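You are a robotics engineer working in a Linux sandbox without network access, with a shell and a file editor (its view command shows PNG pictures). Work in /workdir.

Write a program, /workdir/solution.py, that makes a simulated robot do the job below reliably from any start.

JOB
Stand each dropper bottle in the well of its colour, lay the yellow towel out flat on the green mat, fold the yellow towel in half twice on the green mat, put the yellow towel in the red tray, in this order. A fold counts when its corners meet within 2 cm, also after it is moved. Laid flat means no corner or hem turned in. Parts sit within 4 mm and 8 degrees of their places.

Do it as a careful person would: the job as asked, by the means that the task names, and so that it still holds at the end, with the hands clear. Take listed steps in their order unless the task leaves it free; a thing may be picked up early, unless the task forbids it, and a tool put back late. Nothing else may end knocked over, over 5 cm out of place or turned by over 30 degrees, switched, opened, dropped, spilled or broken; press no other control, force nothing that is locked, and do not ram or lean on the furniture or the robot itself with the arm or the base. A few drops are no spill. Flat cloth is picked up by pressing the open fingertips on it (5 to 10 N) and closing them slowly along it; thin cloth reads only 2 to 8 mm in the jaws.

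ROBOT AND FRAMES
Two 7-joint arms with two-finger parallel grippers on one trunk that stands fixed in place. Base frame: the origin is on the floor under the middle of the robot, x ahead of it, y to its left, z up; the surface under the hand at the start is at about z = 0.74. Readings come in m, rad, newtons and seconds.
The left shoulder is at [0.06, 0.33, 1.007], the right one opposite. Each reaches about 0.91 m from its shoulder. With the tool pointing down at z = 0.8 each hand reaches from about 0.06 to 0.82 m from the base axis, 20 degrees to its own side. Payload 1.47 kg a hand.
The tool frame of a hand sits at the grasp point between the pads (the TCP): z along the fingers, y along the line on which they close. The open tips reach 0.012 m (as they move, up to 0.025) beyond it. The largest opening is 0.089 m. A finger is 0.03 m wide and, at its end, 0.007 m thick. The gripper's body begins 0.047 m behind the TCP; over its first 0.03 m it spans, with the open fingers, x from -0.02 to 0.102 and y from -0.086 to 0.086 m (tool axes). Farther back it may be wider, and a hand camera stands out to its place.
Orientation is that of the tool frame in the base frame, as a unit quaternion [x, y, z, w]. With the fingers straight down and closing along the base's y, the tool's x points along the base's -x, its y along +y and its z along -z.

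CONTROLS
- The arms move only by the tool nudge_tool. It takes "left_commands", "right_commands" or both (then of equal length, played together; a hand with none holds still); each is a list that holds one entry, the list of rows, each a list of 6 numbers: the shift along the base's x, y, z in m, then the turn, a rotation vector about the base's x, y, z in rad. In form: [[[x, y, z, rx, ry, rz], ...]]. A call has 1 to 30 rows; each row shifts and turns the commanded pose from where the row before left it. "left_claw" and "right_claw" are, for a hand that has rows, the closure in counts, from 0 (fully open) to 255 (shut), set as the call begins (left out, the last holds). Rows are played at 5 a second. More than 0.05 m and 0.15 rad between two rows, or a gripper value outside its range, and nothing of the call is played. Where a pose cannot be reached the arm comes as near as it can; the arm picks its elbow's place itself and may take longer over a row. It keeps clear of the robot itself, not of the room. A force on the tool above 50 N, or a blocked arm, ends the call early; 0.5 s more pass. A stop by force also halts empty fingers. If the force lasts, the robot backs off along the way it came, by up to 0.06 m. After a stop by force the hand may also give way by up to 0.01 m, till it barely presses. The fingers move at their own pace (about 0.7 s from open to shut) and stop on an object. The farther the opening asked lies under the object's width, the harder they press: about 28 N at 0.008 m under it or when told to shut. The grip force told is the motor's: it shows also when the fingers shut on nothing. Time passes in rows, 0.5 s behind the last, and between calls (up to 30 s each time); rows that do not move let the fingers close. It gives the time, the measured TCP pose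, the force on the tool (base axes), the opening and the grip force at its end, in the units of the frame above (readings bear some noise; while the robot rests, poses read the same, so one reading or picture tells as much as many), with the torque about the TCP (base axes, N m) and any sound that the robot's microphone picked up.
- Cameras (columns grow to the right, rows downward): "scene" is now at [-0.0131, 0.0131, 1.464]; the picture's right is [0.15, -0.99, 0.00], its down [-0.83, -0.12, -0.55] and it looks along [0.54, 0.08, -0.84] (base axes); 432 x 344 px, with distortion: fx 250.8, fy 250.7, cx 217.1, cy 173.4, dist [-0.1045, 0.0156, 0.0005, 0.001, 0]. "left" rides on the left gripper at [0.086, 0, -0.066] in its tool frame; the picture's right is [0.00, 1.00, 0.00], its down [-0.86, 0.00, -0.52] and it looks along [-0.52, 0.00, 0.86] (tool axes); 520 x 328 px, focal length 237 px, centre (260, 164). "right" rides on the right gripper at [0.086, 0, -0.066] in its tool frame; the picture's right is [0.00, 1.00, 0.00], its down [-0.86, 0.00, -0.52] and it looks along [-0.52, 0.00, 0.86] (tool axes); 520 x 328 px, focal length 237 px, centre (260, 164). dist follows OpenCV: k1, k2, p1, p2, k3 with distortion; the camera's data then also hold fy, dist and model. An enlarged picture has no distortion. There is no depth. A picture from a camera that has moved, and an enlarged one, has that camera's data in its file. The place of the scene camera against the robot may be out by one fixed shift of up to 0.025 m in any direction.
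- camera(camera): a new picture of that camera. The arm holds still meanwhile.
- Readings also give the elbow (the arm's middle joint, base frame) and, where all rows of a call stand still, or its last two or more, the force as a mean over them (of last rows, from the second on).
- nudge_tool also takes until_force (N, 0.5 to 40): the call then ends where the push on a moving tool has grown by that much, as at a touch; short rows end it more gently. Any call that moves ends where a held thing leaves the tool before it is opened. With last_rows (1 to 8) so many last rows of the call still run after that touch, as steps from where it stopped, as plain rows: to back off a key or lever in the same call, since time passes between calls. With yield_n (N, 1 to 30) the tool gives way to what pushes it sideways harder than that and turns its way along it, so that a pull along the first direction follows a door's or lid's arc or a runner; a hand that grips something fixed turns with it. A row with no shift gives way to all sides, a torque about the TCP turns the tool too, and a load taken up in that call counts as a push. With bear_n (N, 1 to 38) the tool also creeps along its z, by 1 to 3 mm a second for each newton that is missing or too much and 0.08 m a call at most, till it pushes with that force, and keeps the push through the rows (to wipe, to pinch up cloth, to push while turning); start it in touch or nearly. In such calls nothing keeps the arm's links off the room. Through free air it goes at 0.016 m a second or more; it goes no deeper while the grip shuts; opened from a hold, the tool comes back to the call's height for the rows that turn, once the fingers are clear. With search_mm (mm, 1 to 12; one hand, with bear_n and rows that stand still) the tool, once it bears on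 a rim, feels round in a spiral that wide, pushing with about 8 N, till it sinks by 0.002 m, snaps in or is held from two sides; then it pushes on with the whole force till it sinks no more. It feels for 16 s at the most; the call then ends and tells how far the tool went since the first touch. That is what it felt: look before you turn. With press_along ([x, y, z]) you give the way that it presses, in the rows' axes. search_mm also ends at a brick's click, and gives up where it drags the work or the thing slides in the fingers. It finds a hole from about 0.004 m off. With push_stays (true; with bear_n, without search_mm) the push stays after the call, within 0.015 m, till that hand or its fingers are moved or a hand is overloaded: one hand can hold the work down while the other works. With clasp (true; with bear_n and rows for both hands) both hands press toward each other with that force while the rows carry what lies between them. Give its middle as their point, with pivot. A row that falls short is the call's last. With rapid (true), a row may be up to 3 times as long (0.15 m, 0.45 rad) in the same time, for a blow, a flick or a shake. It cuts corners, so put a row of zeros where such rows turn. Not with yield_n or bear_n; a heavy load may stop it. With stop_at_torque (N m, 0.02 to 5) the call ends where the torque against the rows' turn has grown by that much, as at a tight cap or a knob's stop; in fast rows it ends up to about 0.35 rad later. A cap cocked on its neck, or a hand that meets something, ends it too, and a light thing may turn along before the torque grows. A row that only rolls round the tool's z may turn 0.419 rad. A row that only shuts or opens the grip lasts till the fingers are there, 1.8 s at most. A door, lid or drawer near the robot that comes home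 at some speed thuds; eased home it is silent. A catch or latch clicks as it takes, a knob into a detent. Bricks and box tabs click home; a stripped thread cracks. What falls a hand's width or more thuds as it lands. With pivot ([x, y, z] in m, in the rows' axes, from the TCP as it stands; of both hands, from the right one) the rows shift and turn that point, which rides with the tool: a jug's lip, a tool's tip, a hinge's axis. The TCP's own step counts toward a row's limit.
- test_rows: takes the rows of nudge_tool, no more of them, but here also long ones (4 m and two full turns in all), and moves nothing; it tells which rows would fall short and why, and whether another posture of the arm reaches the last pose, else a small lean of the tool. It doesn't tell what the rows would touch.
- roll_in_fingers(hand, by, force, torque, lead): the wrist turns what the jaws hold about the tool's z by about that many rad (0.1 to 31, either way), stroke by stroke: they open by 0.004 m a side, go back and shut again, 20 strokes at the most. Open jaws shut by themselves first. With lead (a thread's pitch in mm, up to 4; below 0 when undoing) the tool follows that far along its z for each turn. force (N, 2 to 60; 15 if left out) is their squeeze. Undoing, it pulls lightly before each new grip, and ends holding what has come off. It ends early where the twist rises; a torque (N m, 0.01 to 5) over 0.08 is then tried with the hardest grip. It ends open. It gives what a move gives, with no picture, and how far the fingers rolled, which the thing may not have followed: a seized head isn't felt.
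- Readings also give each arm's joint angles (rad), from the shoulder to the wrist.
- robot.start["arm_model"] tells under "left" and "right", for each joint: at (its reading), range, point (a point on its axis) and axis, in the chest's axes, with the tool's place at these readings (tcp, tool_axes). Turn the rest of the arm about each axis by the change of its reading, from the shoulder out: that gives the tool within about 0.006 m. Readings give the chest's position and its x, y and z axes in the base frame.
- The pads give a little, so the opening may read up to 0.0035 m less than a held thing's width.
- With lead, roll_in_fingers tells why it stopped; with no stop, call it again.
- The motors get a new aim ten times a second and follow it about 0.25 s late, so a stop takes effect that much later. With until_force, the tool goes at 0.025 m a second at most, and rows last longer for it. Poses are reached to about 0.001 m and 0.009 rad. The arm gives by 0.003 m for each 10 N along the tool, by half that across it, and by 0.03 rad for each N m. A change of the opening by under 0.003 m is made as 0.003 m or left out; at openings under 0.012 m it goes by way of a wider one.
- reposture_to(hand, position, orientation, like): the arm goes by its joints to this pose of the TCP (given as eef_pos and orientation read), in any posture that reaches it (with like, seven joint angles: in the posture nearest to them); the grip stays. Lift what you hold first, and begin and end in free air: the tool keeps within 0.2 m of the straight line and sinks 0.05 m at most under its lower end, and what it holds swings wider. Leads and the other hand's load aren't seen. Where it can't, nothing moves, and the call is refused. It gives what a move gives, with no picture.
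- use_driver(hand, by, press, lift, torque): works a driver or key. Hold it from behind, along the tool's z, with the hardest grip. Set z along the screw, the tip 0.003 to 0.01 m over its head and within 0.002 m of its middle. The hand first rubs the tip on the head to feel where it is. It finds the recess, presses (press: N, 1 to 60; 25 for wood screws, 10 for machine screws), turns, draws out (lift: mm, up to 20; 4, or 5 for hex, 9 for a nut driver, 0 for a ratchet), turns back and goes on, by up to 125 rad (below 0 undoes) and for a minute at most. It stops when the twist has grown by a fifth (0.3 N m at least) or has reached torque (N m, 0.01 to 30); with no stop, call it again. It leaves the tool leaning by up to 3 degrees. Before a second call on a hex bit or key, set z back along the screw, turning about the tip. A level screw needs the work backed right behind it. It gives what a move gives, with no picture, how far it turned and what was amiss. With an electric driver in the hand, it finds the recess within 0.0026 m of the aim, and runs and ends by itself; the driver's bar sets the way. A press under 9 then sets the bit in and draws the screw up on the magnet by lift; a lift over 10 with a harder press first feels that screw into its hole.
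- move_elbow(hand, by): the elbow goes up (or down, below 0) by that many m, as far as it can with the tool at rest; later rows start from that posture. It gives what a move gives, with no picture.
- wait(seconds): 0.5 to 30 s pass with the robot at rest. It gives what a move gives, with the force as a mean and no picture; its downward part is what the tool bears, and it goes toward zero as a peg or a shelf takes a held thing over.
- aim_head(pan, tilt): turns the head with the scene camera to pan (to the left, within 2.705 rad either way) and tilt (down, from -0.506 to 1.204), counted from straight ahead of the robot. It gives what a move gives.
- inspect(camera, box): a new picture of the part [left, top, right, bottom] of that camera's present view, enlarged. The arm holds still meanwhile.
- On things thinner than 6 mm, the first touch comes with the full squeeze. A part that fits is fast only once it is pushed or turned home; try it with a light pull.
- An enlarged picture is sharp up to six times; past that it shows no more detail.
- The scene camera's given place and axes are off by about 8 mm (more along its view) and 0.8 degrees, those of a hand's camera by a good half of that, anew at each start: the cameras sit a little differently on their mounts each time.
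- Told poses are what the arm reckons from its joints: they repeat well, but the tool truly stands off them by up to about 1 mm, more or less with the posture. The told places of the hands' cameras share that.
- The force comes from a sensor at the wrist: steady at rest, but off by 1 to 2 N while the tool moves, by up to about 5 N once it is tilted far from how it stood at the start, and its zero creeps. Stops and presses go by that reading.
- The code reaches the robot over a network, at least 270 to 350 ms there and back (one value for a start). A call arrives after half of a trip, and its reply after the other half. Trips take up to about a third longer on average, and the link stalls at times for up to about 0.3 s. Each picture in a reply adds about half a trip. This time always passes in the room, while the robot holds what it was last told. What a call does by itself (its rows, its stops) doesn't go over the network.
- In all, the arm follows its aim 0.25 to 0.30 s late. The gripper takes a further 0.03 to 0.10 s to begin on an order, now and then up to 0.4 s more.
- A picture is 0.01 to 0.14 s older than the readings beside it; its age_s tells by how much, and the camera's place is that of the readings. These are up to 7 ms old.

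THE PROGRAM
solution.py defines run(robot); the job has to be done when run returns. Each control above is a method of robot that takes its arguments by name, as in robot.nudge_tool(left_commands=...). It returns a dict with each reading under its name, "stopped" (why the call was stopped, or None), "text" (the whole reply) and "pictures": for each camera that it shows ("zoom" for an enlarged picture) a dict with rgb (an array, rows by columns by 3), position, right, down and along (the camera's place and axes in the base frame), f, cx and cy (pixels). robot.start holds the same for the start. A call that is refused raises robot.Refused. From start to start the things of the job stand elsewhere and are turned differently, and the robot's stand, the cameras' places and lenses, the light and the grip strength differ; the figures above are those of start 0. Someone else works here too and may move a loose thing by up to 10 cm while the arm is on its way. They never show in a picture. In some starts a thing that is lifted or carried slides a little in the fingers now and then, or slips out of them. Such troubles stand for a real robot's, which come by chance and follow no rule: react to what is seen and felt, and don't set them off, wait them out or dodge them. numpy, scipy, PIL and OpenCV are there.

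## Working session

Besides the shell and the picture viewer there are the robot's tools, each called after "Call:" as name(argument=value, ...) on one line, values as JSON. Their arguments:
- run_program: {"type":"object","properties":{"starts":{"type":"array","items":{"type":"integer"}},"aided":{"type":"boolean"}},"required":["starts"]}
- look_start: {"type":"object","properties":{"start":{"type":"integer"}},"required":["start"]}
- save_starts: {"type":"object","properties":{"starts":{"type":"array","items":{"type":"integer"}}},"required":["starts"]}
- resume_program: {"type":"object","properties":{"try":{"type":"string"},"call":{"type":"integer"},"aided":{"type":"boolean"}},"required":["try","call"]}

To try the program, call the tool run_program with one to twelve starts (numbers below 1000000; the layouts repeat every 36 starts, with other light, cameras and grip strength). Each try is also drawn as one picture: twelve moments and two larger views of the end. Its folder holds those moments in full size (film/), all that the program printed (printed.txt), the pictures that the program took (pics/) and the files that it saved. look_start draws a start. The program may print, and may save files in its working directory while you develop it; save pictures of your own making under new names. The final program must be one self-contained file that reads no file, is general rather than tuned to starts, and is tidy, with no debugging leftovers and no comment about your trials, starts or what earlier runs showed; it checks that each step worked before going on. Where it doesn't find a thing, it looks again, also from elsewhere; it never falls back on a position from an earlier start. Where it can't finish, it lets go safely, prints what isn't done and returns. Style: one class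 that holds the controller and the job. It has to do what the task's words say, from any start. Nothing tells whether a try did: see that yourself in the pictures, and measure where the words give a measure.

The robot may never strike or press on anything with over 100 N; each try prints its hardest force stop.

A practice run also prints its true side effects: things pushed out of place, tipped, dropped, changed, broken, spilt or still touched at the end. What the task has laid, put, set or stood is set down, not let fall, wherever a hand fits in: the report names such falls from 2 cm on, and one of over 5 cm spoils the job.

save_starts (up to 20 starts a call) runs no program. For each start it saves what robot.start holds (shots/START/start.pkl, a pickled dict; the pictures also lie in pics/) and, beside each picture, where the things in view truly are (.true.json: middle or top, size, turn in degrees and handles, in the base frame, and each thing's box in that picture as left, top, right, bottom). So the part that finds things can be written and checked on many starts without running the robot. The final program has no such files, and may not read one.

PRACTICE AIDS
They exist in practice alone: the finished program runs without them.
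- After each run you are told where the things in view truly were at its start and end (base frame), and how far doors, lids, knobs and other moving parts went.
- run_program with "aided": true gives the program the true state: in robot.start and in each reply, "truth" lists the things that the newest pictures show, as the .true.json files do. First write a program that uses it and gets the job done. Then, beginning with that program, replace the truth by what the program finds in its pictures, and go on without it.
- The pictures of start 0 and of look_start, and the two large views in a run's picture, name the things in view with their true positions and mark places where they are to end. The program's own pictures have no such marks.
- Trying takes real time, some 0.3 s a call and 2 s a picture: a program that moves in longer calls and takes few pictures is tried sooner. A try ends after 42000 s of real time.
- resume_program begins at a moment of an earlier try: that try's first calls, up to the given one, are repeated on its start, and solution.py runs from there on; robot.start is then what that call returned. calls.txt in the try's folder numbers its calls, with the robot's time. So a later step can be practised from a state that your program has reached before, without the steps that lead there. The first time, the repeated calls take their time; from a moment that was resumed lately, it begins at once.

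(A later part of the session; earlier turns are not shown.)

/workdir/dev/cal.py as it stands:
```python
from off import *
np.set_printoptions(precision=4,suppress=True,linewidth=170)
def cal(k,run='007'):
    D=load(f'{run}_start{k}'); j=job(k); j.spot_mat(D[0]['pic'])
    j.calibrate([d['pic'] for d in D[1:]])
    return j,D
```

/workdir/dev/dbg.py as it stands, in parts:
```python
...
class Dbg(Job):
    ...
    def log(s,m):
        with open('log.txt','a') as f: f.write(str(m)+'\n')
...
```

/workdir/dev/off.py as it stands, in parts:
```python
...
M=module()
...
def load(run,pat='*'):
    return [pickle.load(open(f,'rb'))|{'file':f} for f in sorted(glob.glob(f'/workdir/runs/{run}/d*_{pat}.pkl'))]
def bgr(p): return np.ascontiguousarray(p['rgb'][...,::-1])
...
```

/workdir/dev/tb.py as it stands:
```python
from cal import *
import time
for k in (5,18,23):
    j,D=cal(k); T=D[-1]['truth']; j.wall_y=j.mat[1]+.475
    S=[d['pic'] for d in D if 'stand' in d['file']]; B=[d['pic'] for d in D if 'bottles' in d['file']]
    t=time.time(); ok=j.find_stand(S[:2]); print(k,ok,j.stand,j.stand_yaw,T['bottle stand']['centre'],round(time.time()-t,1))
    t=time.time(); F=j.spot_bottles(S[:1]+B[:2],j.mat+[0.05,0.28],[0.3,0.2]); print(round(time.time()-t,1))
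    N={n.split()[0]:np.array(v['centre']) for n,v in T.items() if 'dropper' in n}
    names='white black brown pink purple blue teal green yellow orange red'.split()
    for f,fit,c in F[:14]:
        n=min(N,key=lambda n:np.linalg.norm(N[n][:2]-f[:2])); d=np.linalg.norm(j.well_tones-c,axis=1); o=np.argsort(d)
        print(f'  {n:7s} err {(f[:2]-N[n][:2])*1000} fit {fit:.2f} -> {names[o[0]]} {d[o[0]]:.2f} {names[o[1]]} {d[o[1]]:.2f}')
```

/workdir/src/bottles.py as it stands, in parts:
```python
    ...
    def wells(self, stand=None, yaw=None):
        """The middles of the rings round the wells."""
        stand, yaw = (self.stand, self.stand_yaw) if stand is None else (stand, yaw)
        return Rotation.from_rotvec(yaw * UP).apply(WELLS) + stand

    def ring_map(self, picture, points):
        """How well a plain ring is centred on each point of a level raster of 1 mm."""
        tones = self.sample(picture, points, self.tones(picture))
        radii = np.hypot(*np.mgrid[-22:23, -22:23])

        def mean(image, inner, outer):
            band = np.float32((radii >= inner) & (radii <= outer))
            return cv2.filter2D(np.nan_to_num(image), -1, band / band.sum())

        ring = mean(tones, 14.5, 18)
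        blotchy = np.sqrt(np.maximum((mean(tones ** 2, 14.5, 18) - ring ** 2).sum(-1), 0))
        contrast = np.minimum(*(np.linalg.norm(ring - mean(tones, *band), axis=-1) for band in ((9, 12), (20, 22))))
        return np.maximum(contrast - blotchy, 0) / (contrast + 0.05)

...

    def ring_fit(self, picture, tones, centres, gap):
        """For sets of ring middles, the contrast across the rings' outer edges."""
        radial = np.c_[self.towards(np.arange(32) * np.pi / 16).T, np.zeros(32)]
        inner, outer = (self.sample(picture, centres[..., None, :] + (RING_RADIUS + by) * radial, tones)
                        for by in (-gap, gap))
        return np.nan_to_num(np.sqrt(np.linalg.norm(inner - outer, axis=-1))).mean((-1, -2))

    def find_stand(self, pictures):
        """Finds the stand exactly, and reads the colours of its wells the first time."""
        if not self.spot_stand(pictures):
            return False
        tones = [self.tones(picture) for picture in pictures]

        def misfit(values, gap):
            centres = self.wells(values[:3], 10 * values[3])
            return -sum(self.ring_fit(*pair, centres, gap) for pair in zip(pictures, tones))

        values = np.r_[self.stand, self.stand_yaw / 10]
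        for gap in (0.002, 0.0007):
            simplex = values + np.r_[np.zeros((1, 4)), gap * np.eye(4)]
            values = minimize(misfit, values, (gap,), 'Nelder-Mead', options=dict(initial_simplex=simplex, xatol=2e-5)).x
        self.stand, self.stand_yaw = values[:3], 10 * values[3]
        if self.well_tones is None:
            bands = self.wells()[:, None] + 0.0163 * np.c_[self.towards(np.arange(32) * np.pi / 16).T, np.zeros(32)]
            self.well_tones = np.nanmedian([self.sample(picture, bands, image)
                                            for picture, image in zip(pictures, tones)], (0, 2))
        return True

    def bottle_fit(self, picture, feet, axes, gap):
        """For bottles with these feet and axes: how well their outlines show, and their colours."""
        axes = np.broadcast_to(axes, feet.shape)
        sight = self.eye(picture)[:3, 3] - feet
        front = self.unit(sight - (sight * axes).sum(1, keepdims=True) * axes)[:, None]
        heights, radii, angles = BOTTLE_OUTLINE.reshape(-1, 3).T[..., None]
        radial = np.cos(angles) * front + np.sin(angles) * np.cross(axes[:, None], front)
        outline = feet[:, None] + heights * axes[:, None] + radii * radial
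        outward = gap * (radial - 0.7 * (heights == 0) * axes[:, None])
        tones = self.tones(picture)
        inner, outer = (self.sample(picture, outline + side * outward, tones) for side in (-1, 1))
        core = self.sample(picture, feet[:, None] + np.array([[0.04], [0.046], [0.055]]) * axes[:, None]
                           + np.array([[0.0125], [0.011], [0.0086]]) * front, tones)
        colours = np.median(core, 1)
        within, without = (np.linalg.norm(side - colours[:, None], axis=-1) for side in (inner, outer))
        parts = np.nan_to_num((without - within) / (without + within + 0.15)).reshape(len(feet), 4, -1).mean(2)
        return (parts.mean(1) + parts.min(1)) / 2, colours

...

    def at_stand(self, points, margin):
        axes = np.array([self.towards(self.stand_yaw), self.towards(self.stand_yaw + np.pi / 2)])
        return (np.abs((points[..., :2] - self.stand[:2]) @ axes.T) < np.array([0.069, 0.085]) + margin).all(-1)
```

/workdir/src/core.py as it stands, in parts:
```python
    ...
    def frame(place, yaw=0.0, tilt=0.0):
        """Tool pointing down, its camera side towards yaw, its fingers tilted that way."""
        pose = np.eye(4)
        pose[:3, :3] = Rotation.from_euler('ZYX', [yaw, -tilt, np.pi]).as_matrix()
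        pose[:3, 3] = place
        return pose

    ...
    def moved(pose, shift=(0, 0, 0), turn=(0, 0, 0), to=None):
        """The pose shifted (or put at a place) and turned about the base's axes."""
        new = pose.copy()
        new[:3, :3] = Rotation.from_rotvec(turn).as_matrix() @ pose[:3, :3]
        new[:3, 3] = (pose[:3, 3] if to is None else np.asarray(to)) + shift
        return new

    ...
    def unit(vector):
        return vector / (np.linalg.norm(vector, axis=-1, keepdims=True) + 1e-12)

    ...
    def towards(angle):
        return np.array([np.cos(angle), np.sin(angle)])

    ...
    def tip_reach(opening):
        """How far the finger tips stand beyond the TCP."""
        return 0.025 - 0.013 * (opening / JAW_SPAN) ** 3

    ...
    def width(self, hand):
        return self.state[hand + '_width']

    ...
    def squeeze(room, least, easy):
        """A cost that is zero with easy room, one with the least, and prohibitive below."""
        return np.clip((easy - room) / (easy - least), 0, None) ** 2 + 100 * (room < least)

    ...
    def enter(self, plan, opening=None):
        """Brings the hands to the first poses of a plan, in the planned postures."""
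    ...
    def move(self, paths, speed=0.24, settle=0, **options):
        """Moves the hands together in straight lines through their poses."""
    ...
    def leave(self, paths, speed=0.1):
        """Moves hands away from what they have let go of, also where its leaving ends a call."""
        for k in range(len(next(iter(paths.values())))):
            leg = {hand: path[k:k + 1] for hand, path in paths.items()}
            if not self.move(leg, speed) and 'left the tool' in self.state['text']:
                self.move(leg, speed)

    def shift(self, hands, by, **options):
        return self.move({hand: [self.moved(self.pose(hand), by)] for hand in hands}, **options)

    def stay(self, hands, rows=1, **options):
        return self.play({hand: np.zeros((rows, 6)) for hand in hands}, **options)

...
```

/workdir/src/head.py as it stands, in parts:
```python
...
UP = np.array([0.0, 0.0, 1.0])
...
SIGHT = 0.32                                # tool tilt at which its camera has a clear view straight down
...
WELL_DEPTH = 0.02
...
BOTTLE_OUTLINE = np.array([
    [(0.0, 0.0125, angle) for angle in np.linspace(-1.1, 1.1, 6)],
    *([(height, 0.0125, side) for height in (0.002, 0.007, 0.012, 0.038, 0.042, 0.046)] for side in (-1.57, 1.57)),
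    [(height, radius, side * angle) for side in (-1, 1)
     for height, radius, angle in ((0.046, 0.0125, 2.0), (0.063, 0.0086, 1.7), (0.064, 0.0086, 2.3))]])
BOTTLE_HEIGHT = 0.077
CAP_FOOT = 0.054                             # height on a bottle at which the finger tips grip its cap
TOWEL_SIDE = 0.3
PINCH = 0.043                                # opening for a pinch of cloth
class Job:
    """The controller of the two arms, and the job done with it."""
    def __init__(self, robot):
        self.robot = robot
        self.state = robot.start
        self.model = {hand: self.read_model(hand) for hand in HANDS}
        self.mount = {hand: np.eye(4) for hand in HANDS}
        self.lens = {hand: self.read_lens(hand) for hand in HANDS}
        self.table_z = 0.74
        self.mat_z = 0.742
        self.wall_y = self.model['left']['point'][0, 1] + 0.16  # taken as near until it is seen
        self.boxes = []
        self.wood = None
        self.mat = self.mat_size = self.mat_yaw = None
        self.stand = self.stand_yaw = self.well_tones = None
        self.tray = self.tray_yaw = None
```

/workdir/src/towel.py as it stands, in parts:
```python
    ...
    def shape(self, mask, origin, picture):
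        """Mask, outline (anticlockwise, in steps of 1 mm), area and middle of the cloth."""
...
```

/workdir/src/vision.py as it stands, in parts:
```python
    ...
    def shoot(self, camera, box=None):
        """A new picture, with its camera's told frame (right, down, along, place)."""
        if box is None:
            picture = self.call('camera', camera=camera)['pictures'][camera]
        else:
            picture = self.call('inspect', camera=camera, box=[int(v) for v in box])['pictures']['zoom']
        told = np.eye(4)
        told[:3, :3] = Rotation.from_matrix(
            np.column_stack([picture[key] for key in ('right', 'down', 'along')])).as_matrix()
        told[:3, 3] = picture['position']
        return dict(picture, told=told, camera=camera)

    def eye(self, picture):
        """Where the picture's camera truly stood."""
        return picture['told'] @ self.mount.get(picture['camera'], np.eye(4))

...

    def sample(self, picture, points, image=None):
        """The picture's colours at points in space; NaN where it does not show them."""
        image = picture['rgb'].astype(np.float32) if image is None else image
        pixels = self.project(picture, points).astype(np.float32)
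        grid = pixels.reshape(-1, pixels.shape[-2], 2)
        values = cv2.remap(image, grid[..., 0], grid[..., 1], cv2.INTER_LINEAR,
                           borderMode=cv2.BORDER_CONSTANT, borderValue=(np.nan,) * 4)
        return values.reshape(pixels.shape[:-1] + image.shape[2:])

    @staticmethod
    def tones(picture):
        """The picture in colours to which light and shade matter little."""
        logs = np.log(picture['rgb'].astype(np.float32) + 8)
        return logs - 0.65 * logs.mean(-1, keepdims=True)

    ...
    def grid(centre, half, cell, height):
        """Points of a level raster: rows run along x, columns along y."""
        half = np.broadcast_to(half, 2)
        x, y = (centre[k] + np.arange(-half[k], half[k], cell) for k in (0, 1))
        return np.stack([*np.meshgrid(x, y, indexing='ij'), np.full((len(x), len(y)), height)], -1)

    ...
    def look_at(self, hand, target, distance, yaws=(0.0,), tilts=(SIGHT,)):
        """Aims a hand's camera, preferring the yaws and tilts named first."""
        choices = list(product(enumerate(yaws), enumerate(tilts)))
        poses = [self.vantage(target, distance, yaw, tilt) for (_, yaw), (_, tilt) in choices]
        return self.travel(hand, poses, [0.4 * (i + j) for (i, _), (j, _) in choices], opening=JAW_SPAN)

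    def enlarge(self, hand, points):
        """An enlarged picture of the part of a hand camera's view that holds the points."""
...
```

View /workdir/dev/v.png

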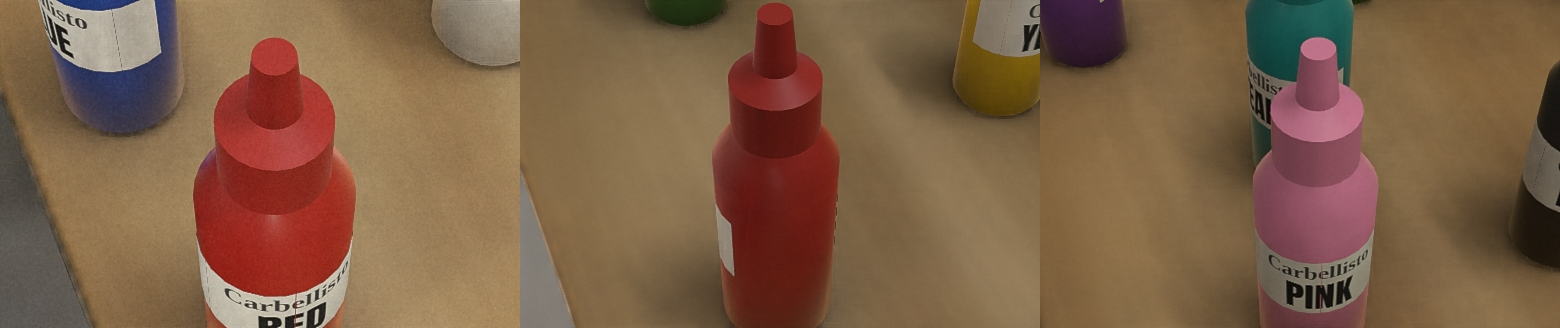

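```bash
cd /workdir; python3 - <<'E'
s=open('src/bottles.py').read()
a=s.index('    def bottle_fit'); 
s=s[:a]+'''    def at_stand(self, points, margin):
        axes = np.array([self.towards(self.stand_yaw), self.towards(self.stand_yaw + np.pi / 2)])
        return (np.abs((points[..., :2] - self.stand[:2]) @ axes.T) < np.array([0.069, 0.085]) + margin).all(-1)

    def on_bottles(self, picture, feet, axes, spots, out=0.0):
        """Spots (height, radius, angle) on bottles with these feet and axes, moved outwards by out."""
        axes = np.broadcast_to(axes, feet.shape)[:, None]
        sight = self.eye(picture)[:3, 3] - feet[:, None]
        front = self.unit(sight - (sight * axes).sum(-1, keepdims=True) * axes)
        heights, radii, angles = np.reshape(spots, (-1, 3)).T[..., None]
        radial = np.cos(angles) * front + np.sin(angles) * np.cross(axes, front)
        return feet[:, None] + (heights - 0.7 * out * (heights == 0)) * axes + (radii + out) * radial

    def bottle_fit(self, picture, feet, axes=UP):
        """How well a shape of one colour stands out at each of the feet, and its colour."""
        tones = self.tones(picture)
        core = [(0.04, 0.0125, 0), (0.047, 0.012, 0), (0.057, 0.0086, 0)]
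        colours = np.median(self.sample(picture, self.on_bottles(picture, feet, axes, core), tones), 1)
        within, without = (
            np.linalg.norm(self.sample(picture, self.on_bottles(picture, feet, axes, BOTTLE_OUTLINE, out), tones)
                           - colours[:, None], axis=-1) for out in (-0.0045, 0.003))
        parts = np.nan_to_num((without - within) / (without + within + 0.15)).reshape(len(feet), 4, -1).mean(2)
        return (parts.mean(1) + parts.min(1)) / 2, colours

    def edge_fit(self, picture, feet, axes, spots, gap=0.0005):
        """The contrast across the outline of a bottle at each of the feet."""
        tones = self.tones(picture)
        inner, outer = (self.sample(picture, self.on_bottles(picture, feet, axes, spots, out), tones)
                        for out in (-gap, gap))
        return np.nan_to_num(np.sqrt(np.linalg.norm(inner - outer, axis=-1))).mean(1)

    def mismatch(self, colour):
        """How unlike a bottle's colour is to that of each well; its flanks get less light."""
        return np.linalg.norm(self.well_tones - 0.11 - colour, axis=-1)

    def spot_bottles(self, pictures, centre, half):
        """Feet, fits and colours of whatever looks like a standing bottle within a box."""
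        points = self.grid(centre, half, 0.003, self.table_z)
        fits = np.concatenate([sum(self.bottle_fit(picture, rows.reshape(-1, 3))[0] for picture in pictures)
                               for rows in np.array_split(points, 8)]).reshape(points.shape[:2])
        fits[self.at_stand(points, 0.008) | (points[..., 1] > self.wall_y - 0.015)] = 0
        peaks = (fits == ndimage.maximum_filter(fits, 15)) & (fits > 0.2)
        found = []
        for foot in points[peaks][np.argsort(-fits[peaks])[:20]]:
            feet = self.grid(foot, 0.003, 0.001, self.table_z).reshape(-1, 3)
            fit, colours = map(np.array, zip(*(self.bottle_fit(picture, feet) for picture in pictures)))
            best = fit.sum(0).argmax()
            clearest = np.argsort(-fit[:, best])[:2]
            found.append((feet[best], fit[clearest, best].mean(), np.nan_to_num(colours[clearest, best]).mean(0)))
        return found

    def match_bottles(self, found, wells):
        """The foot of the bottle for each of the wells that one is found for."""
        if not found:
            return {}
        costs = np.array([self.mismatch(colour)[wells] - fit for _, fit, colour in found])
        return {wells[k]: found[i][0] for i, k in zip(*linear_sum_assignment(np.minimum(costs, 0.1))) if costs[i, k] < 0.1}
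'''
open('src/bottles.py','w').write(s)
E
cd dev; sed -i 's/d=np.linalg.norm(j.well_tones-c,axis=1)/d=j.mismatch(c)/' tb.py; cat >> tb.py <<'E'
    m=j.match_bottles(F,list(range(11))); print({names[w]:round(1000*np.linalg.norm(f[:2]-N[names[w]][:2]),1) for w,f in m.items()})
    for p in (D[-1]['pic'],D[-1]['zoom']):
        f=np.array([*N['red' if k!=23 else 'pink'][:2],j.table_z]); feet=j.grid(f,0.004,0.0002,j.table_z).reshape(-1,3)
        fit=j.edge_fit(p,feet,M.UP,M.BOTTLE_OUTLINE); c=j.bottle_fit(p,feet)[0]; print('   close',fit.max().round(2),(feet[fit.argmax()]-f)[:2]*1000,c.max().round(2),(feet[c.argmax()]-f)[:2]*1000)
E
python3 tb.py | sed 's/np.float64//g'
```

```text
5 True [0.5303 0.3002 0.7395] -0.0008086687620813382 [0.53, 0.3, 0.767] 1.6
0.8
  yellow  err [-1.1585  1.9304] fit 0.48 -> yellow 0.38 orange 0.55
  purple  err [-1.1585 -0.0696] fit 0.36 -> purple 0.11 pink 0.44
  green   err [-1.1585  3.9304] fit 0.35 -> green 0.12 black 0.61
  black   err [ 2.8415 -1.0696] fit 0.33 -> black 0.20 brown 0.28
  pink    err [1.8415 1.9304] fit 0.36 -> pink 0.08 white 0.37
  blue    err [-6.1585 -0.0696] fit 0.41 -> blue 0.05 teal 0.48
  white   err [-2.1585 -0.0696] fit 0.41 -> white 0.06 pink 0.31
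  brown   err [-3.1585 -0.0696] fit 0.29 -> brown 0.11 red 0.45
  orange  err [ 0.8415 -0.0696] fit 0.33 -> orange 0.28 yellow 0.43
  teal    err [2.8415 7.9304] fit 0.31 -> teal 0.13 blue 0.57
  red     err [ 1.8415 -0.0696] fit 0.29 -> red 0.12 orange 0.44
  purple  err [-42.1585 -60.0696] fit 0.28 -> green 0.33 teal 0.37
  pink    err [ 10.8415 -26.0696] fit 0.21 -> brown 0.35 pink 0.40
  green   err [-16.1585  36.9304] fit 0.17 -> brown 0.32 pink 0.46
{'yellow': (2.3), 'purple': (1.2), 'green': (4.1), 'black': (3.0), 'pink': (2.7), 'blue': (6.2), 'white': (2.2), 'brown': (3.2), 'orange': (0.8), 'teal': (8.4), 'red': (1.8)}
   close 0.51 [0.6 0.2] 0.37 [-1.2  0.2]
   close 0.54 [0.6 0.2] 0.17 [1.8 3.6]
18 True [0.8309 0.2991 0.739 ] -0.000599107005997142 [0.83, 0.3, 0.767] 1.6
0.9
  blue    err [-1.6031  0.4096] fit 0.54 -> blue 0.06 teal 0.50
  white   err [1.3969 2.4096] fit 0.41 -> white 0.10 pink 0.35
  purple  err [ 1.3969 -1.5904] fit 0.41 -> purple 0.10 pink 0.41
  pink    err [1.3969 1.4096] fit 0.43 -> pink 0.13 white 0.35
  black   err [ 1.3969 -1.5904] fit 0.32 -> black 0.19 brown 0.19
  yellow  err [-1.6031 -1.5904] fit 0.41 -> yellow 0.32 orange 0.48
  teal    err [ 2.3969 -2.5904] fit 0.34 -> teal 0.06 blue 0.51
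  orange  err [-0.6031 -1.5904] fit 0.30 -> orange 0.30 yellow 0.44
  red     err [2.3969 1.4096] fit 0.32 -> red 0.20 orange 0.40
  red     err [  7.3969 -22.5904] fit 0.29 -> white 0.35 pink 0.35
  purple  err [-44.6031 -58.5904] fit 0.29 -> green 0.32 teal 0.38
  teal    err [  0.3969 -26.5904] fit 0.27 -> white 0.30 pink 0.33
  teal    err [ 59.3969 -51.5904] fit 0.24 -> green 0.32 teal 0.39
  green   err [ 0.3969 -0.5904] fit 0.27 -> green 0.17 black 0.60
{'blue': (1.7), 'white': (2.8), 'purple': (2.1), 'pink': (2.0), 'black': (2.1), 'yellow': (2.3), 'teal': (3.5), 'orange': (1.7), 'red': (2.8), 'green': (0.7), 'brown': (3.4)}
   close 0.47 [2.4 0.8] 0.63 [3.6 2.4]
   close 0.49 [ 1.6 -1. ] 0.35 [3.2 1.6]
23 True [0.7798 0.2988 0.7389] 0.002034495990610629 [0.78, 0.3, 0.767] 1.5
0.9
  green   err [-1.4973 -0.3386] fit 0.40 -> green 0.18 black 0.60
  brown   err [ 0.5027 -0.3386] fit 0.37 -> brown 0.18 red 0.43
  black   err [1.5027 1.6614] fit 0.41 -> black 0.17 brown 0.34
  teal    err [-2.4973 -3.3386] fit 0.43 -> teal 0.10 blue 0.48
  yellow  err [ 2.5027 -1.3386] fit 0.30 -> yellow 0.40 orange 0.55
  blue    err [-2.4973  1.6614] fit 0.41 -> blue 0.12 teal 0.49
  orange  err [ 0.5027 -3.3386] fit 0.32 -> orange 0.39 yellow 0.51
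  pink    err [-1.4973  0.6614] fit 0.40 -> pink 0.09 white 0.37
  purple  err [-3.4973  0.6614] fit 0.39 -> purple 0.11 pink 0.50
  red     err [0.5027 2.6614] fit 0.44 -> red 0.21 orange 0.47
  white   err [2.5027 1.6614] fit 0.33 -> white 0.05 pink 0.30
  black   err [ 11.5027 -44.3386] fit 0.26 -> green 0.33 teal 0.37
  yellow  err [-13.4973 -29.3386] fit 0.18 -> pink 0.37 white 0.38
  black   err [-26.4973 -11.3386] fit 0.21 -> brown 0.29 black 0.35
{'green': (1.5), 'brown': (0.6), 'black': (2.2), 'teal': (4.2), 'yellow': (2.8), 'blue': (3.0), 'orange': (3.4), 'pink': (1.6), 'purple': (3.6), 'red': (2.7), 'white': (3.0)}
   close 0.39 [0.6 0.4] 0.29 [2.2 2.8]
   close 0.44 [-0.2 -1.6] 0.16 [0.6 2.2]
```

```bash
cd /workdir; python3 - <<'E'
s=open('src/vision.py').read()
s=s.replace('''    def tones(picture):
        """The picture in colours to which light and shade matter little."""
        logs = np.log(picture['rgb'].astype(np.float32) + 8)
''','''    def tones(colours):
        """Colours in a form to which light and shade matter little."""
        logs = np.log(np.maximum(np.float32(colours), 0) + 8)
''')
s=s.replace("return dict(picture, told=told, camera=camera)","return dict(picture, told=told, camera=camera, tones=self.tones(picture['rgb']))")
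s=s.replace('''    def sample(self, picture, points, image=None):
        """The picture's colours at points in space; NaN where it does not show them."""
        image = picture['rgb'].astype(np.float32) if image is None else image
''','''    def sample(self, picture, points, layer='rgb'):
        """The picture's colours or tones at points in space; NaN where it does not show them."""
        image = np.asarray(picture[layer], np.float32)
''')
open('src/vision.py','w').write(s)
s=open('src/bottles.py').read()
s=s.replace("self.sample(picture, points, self.tones(picture))","self.sample(picture, points, 'tones')")
s=s.replace("        tones = self.tones(picture)\n","").replace("        tones = [self.tones(picture) for picture in pictures]\n","")
s=s.replace(", tones)\n                        for",", 'tones')\n                        for").replace("core), tones)","core), 'tones')").replace("out), tones)","out), 'tones')")
s=s.replace("def ring_fit(self, picture, tones, centres, gap)","def ring_fit(self, picture, centres, gap)")
s=s.replace("self.ring_fit(*pair, centres, gap) for pair in zip(pictures, tones)","self.ring_fit(picture, centres, gap) for picture in pictures")
s=s.replace('''np.nanmedian([self.sample(picture, bands, image)
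                                            for picture, image in zip(pictures, tones)], (0, 2))''','''np.nanmedian([self.sample(picture, bands) for picture in pictures], (0, 2))''')
s=s.replace("self.well_tones - 0.11 - colour","self.tones(0.8 * self.well_colours - 13) - colour").replace("well_tones","well_colours")
s+='''
    def survey_stand(self):
        """Looks at the stand from two sides."""
        pictures = []
        for yaws, tilts in (((0, 0.4), (SIGHT, 0.55, 0.8)), ((1.0, 0.6, 1.4), (0.7, 0.9, 0.5))):
            if self.look_at('left', self.stand + 0.04 * UP, 0.22, yaws, tilts):
                pictures.append(self.enlarge('left', self.stand + 1.6 * (self.wells() - self.stand)))
        return bool(pictures) and self.find_stand(pictures)

    def survey_bottles(self, wells, far_and_wide=False):
        """Looks for the bottles of these wells beside the mat, and if asked all around as well."""
        for centre in self.mat + np.array([(-0.06, 0.3), (0.2, 0.3), (0, 0.05)])[:3 if far_and_wide else 1]:
            pictures = []
            for distance, yaws, tilts in ((0.36, (1.4, 1.1, 0.8), (0.8, 0.6, 1.0)), (0.4, (0, -0.3, 0.3), (0.1, SIGHT, 0.6)),
                                          (0.33, (0.4, 0.1, 0.8), (0.7, 0.5, 0.9))):
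                if self.look_at('left', [*centre, self.table_z + 0.03], distance, yaws, tilts):
                    pictures.append(self.shoot('left'))
            if pictures:
                found = self.match_bottles(self.spot_bottles(pictures, centre, [0.26, 0.2]), wells)
                self.feet.update(found)
                wells = [well for well in wells if well not in found]
            if not wells:
                break
        for well in wells:
            self.feet.pop(well, None)

    # ---------------------------------------------------- handling the bottles

    def seats(self):
        return self.wells() - WELL_DEPTH * UP

    def cap_pose(self, foot, yaw, tilt, above=0.0):
        """The tool pose that holds the cap of a bottle standing at foot, or so far above it."""
        pose = self.frame(foot + (CAP_FOOT + above) * UP, yaw, tilt)
        return self.moved(pose, -self.tip_reach(0.017) * pose[:3, 2])

    def finger_room(self, pose, well):
        """How far the open fingers stay from the stand and from all bottles but that of a well."""
        spots = [(x, side * (CAP_OPENING / 2 + thick), z) for side in (-1, 1) for x in (-0.015, 0, 0.015)
                 for thick, z in ((0, 0.025), (0.007, 0.025), (0.014, 0.013), (0.014, 0.0), (0.018, -0.02))]
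        points = np.array(spots) @ pose[:3, :3].T + pose[:3, 3]
        others = [foot for k, foot in self.feet.items() if k != well] + [self.seats()[k] for k in self.racked]
        room = 0.05
        for offsets in (points - foot for foot in others):
            radii = np.interp(offsets[:, 2], [0.046, 0.052, 0.064, 0.067, 0.079, 0.09], [0.0125, 0.009, 0.009, 0.004, 0.003, -0.05])
            room = min(room, (np.linalg.norm(offsets[:, :2], axis=1) - radii).min())
        over = points[self.at_stand(points, 0.003)]
        for point in over:
            nearest = self.wells()[np.linalg.norm(self.wells()[:, :2] - point[:2], axis=1).argmin()]
            room = min(room, point[2] - nearest[2])
        return room

    def headroom(self):
        """The height over the table that clears all bottles."""
        return max([0.0] + [self.seats()[k][2] - self.table_z for k in self.racked]) + BOTTLE_HEIGHT + 0.015

    def bottle_plan(self, well):
        """Plans to lift a bottle by its cap and to lower it into its well."""
        foot, seat, height = self.feet[well], self.seats()[well], self.headroom()

        def easiest(place, tilt, yaws, count):
            costs = [self.squeeze(self.finger_room(self.cap_pose(place, yaw, tilt), well), 0.0015, 0.005)
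                     + 0.15 * abs(yaw) for yaw in yaws]
            return sorted(zip(costs, yaws))[:count]

        paths, costs = [], []
        for tilt in (0.0, 0.25, 0.5):
            for (pick_cost, pick), (drop_cost, drop) in product(
                    easiest(foot, tilt, np.radians([0, 30, -30, 60, -60, 90, -90, 120]), 7),
                    easiest(seat, tilt, np.radians([0, 40, -40]), 2)):
                paths.append([self.cap_pose(foot, pick, tilt, height - 0.04), self.cap_pose(foot, pick, tilt),
                              self.cap_pose(foot, pick, tilt, height),
                              self.cap_pose(seat, drop, tilt, height - seat[2] + self.table_z), self.cap_pose(seat, drop, tilt)])
                costs.append(pick_cost + drop_cost + 1.5 * tilt)
        return self.plan({'left': (paths, costs)})

    def aim_at_bottle(self, well):
        """The exact foot of a bottle below the hand; None if it is no longer there."""
        foot = self.feet[well]
        picture = self.enlarge('left', foot + np.array(list(product((-0.03, 0.03), (-0.03, 0.03), (0, 0.08)))))
        feet = self.grid(foot, 0.012, 0.001, self.table_z).reshape(-1, 3)
        fit, colours = self.bottle_fit(picture, feet)
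        if fit.max() < 0.15 or self.mismatch(colours[fit.argmax()])[well] > 0.4:
            return None
        foot = feet[np.argmax(fit + 2 * self.edge_fit(picture, feet, UP, BOTTLE_OUTLINE, 0.001))]
        feet = self.grid(foot, 0.002, 0.0001, self.table_z).reshape(-1, 3)
        return feet[self.edge_fit(picture, feet, UP, BOTTLE_OUTLINE).argmax()]

    def holds_bottle(self):
        return 0.012 < self.width('left') < 0.027

    def aim_at_well(self, well, foot, reach):
        """Corrects the stand's place from a picture; gives the true foot of the held bottle, or None."""
        ring = self.wells()[well]
        picture = self.enlarge('left', np.array(list(product((-0.05, 0.05), (-0.05, 0.05), (0,)))) + [[ring], [foot]])
        shifts = self.grid([0, 0], reach, reach / 20, 0).reshape(-1, 1, 3)
        near = self.wells()[np.linalg.norm(self.wells() - ring, axis=1) < 0.06]
        fit = self.ring_fit(picture, near + shifts, reach / 8) + self.ring_fit(picture, ring + shifts, reach / 8)
        if fit.max() < 1.15 * np.median(fit):
            return None
        self.stand = self.stand + shifts[fit.argmax(), 0]
        feet = self.grid(foot, 0.004, 0.0002, foot[2]).reshape(-1, 3)
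        return feet[self.edge_fit(picture, feet, UP, np.r_[BOTTLE_OUTLINE[0], BOTTLE_OUTLINE[1, :3], BOTTLE_OUTLINE[2, :3]]).argmax()]

    def sink(self, depth, speed):
        """Lowers the left hand gently; True if what it holds touches on the way."""
        self.shift(['left'], -depth * UP, speed=speed, until_force=3)
        return bool(self.state['stopped'])

    def insert(self, well, held):
        """Lowers the bottle, whose foot is at held in the tool frame, to the floor of its well."""
        def foot():
            return self.pose('left')[:3, :3] @ held + self.pose('left')[:3, 3]

        for attempt in range(8):
            ring = self.wells()[well]
            aside = 0.0012 * (attempt > 1) * np.array([*self.towards(attempt * np.pi / 3), 0])
            self.shift(['left'], ring + aside + 0.004 * UP - foot(), speed=0.05, settle=1)
            if not self.sink(0.009, 0.008):
                if not self.sink(WELL_DEPTH - 0.009, 0.025):
                    self.sink(0.012, 0.008)
                if foot()[2] < ring[2] - 0.6 * WELL_DEPTH:
                    return True
            self.shift(['left'], (ring[2] + 0.006 - foot()[2]) * UP, speed=0.05)
            if not self.holds_bottle():
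                return False
            if attempt == 0:
                seen = self.aim_at_well(well, foot(), 0.004)
                held = held if seen is None else (seen - self.pose('left')[:3, 3]) @ self.pose('left')[:3, :3]
        return False

    def rack_bottle(self, well):
        """Takes a bottle to its well; False if that fails on the way."""
        plan = self.bottle_plan(well)
        if plan is None or not self.enter(plan, CAP_OPENING):
            return False
        path, seat, foot = plan['left']['path'], self.seats()[well], self.aim_at_bottle(well)
        if foot is None:
            return False
        hover, grip, lifted = (self.moved(pose, foot - self.feet[well]) for pose in path[:3])
        if not self.move({'left': [self.moved(grip, 0.03 * UP), grip]}, speed=0.1, settle=1):
            return False
        self.stay(['left'], opening=0.01)
        held = (foot - self.pose('left')[:3, 3]) @ self.pose('left')[:3, :3] * [1, 0, 1]
        if not (self.holds_bottle() and self.move({'left': [lifted, path[3]]}, speed=0.2) and self.holds_bottle()):
            return False
        low = self.moved(path[4], self.seats()[well] - seat + (WELL_DEPTH + 0.008) * UP)
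        self.move({'left': [low]}, speed=0.15, settle=1)
        seen = self.aim_at_well(well, self.pose('left')[:3, :3] @ held + self.pose('left')[:3, 3], 0.004)
        if seen is None or not self.insert(well, (seen - self.pose('left')[:3, 3]) @ self.pose('left')[:3, :3]):
            return False
        self.racked.append(well)
        del self.feet[well]
        self.stay(['left'], opening=CAP_OPENING)
        self.leave({'left': [self.moved(self.pose('left'), (self.table_z + self.headroom() - self.seats()[well][2] - 0.04) * UP)]})
        return True
'''
open('src/bottles.py','w').write(s)
s=open('src/head.py').read()
s=s.replace("self.well_tones = None\n","self.well_colours = None\n        self.feet = {}\n        self.racked = []\n").replace("TOWEL_SIDE =","CAP_OPENING = 0.032\nTOWEL_SIDE =")
open('src/head.py','w').write(s)
s=open('dev/off.py').read()
s=s.replace("    return [pickle.load(open(f,'rb'))|{'file':f} for f in sorted(glob.glob(f'/workdir/runs/{run}/d*_{pat}.pkl'))]","""    D=[pickle.load(open(f,'rb'))|{'file':f} for f in sorted(glob.glob(f'/workdir/runs/{run}/d*_{pat}.pkl'))]
    for d in D:
        for v in d.values():
            if isinstance(v,dict) and 'rgb' in v: v['tones']=M.Job.tones(v['rgb'])
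    return D""")
open('dev/off.py','w').write(s)
E
cd dev; python3 tb.py | sed 's/np.float64//g' | grep -E "black|\{|yellow  err|True" | cut -c1-150
```

```text
5 True [0.5303 0.3002 0.7395] -0.0008086687620813382 [0.53, 0.3, 0.767] 1.6
  yellow  err [-1.1585  1.9304] fit 0.48 -> yellow 0.24 orange 0.46
  green   err [-1.1585  3.9304] fit 0.35 -> green 0.09 black 0.66
  black   err [ 2.8415 -1.0696] fit 0.33 -> black 0.16 brown 0.32
  brown   err [-3.1585 -0.0696] fit 0.29 -> brown 0.08 black 0.49
{'yellow': (2.3), 'purple': (1.2), 'green': (4.1), 'black': (3.0), 'pink': (2.7), 'blue': (6.2), 'white': (2.2), 'brown': (3.2), 'orange': (0.8), 'tea
18 True [0.8309 0.2991 0.739 ] -0.000599107005997142 [0.83, 0.3, 0.767] 1.4
  black   err [ 1.3969 -1.5904] fit 0.32 -> black 0.24 brown 0.29
  yellow  err [-1.6031 -1.5904] fit 0.41 -> yellow 0.16 orange 0.39
  green   err [ 0.3969 -0.5904] fit 0.27 -> green 0.14 black 0.66
{'blue': (1.7), 'white': (2.8), 'purple': (2.1), 'pink': (2.0), 'black': (2.1), 'yellow': (2.3), 'teal': (3.5), 'orange': (1.7), 'red': (2.8), 'green'
23 True [0.7798 0.2988 0.7389] 0.002034495990610629 [0.78, 0.3, 0.767] 1.6
  green   err [-1.4973 -0.3386] fit 0.40 -> green 0.12 black 0.64
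  brown   err [ 0.5027 -0.3386] fit 0.37 -> brown 0.10 black 0.53
  black   err [1.5027 1.6614] fit 0.41 -> black 0.08 brown 0.39
  yellow  err [ 2.5027 -1.3386] fit 0.30 -> yellow 0.25 orange 0.45
  black   err [ 11.5027 -44.3386] fit 0.26 -> green 0.39 teal 0.49
  yellow  err [-13.4973 -29.3386] fit 0.18 -> white 0.38 pink 0.38
  black   err [-26.4973 -11.3386] fit 0.21 -> brown 0.44 black 0.44
{'green': (1.5), 'brown': (0.6), 'black': (2.2), 'teal': (4.2), 'yellow': (2.8), 'blue': (3.0), 'orange': (3.4), 'pink': (1.6), 'purple': (3.6), 'red'
```

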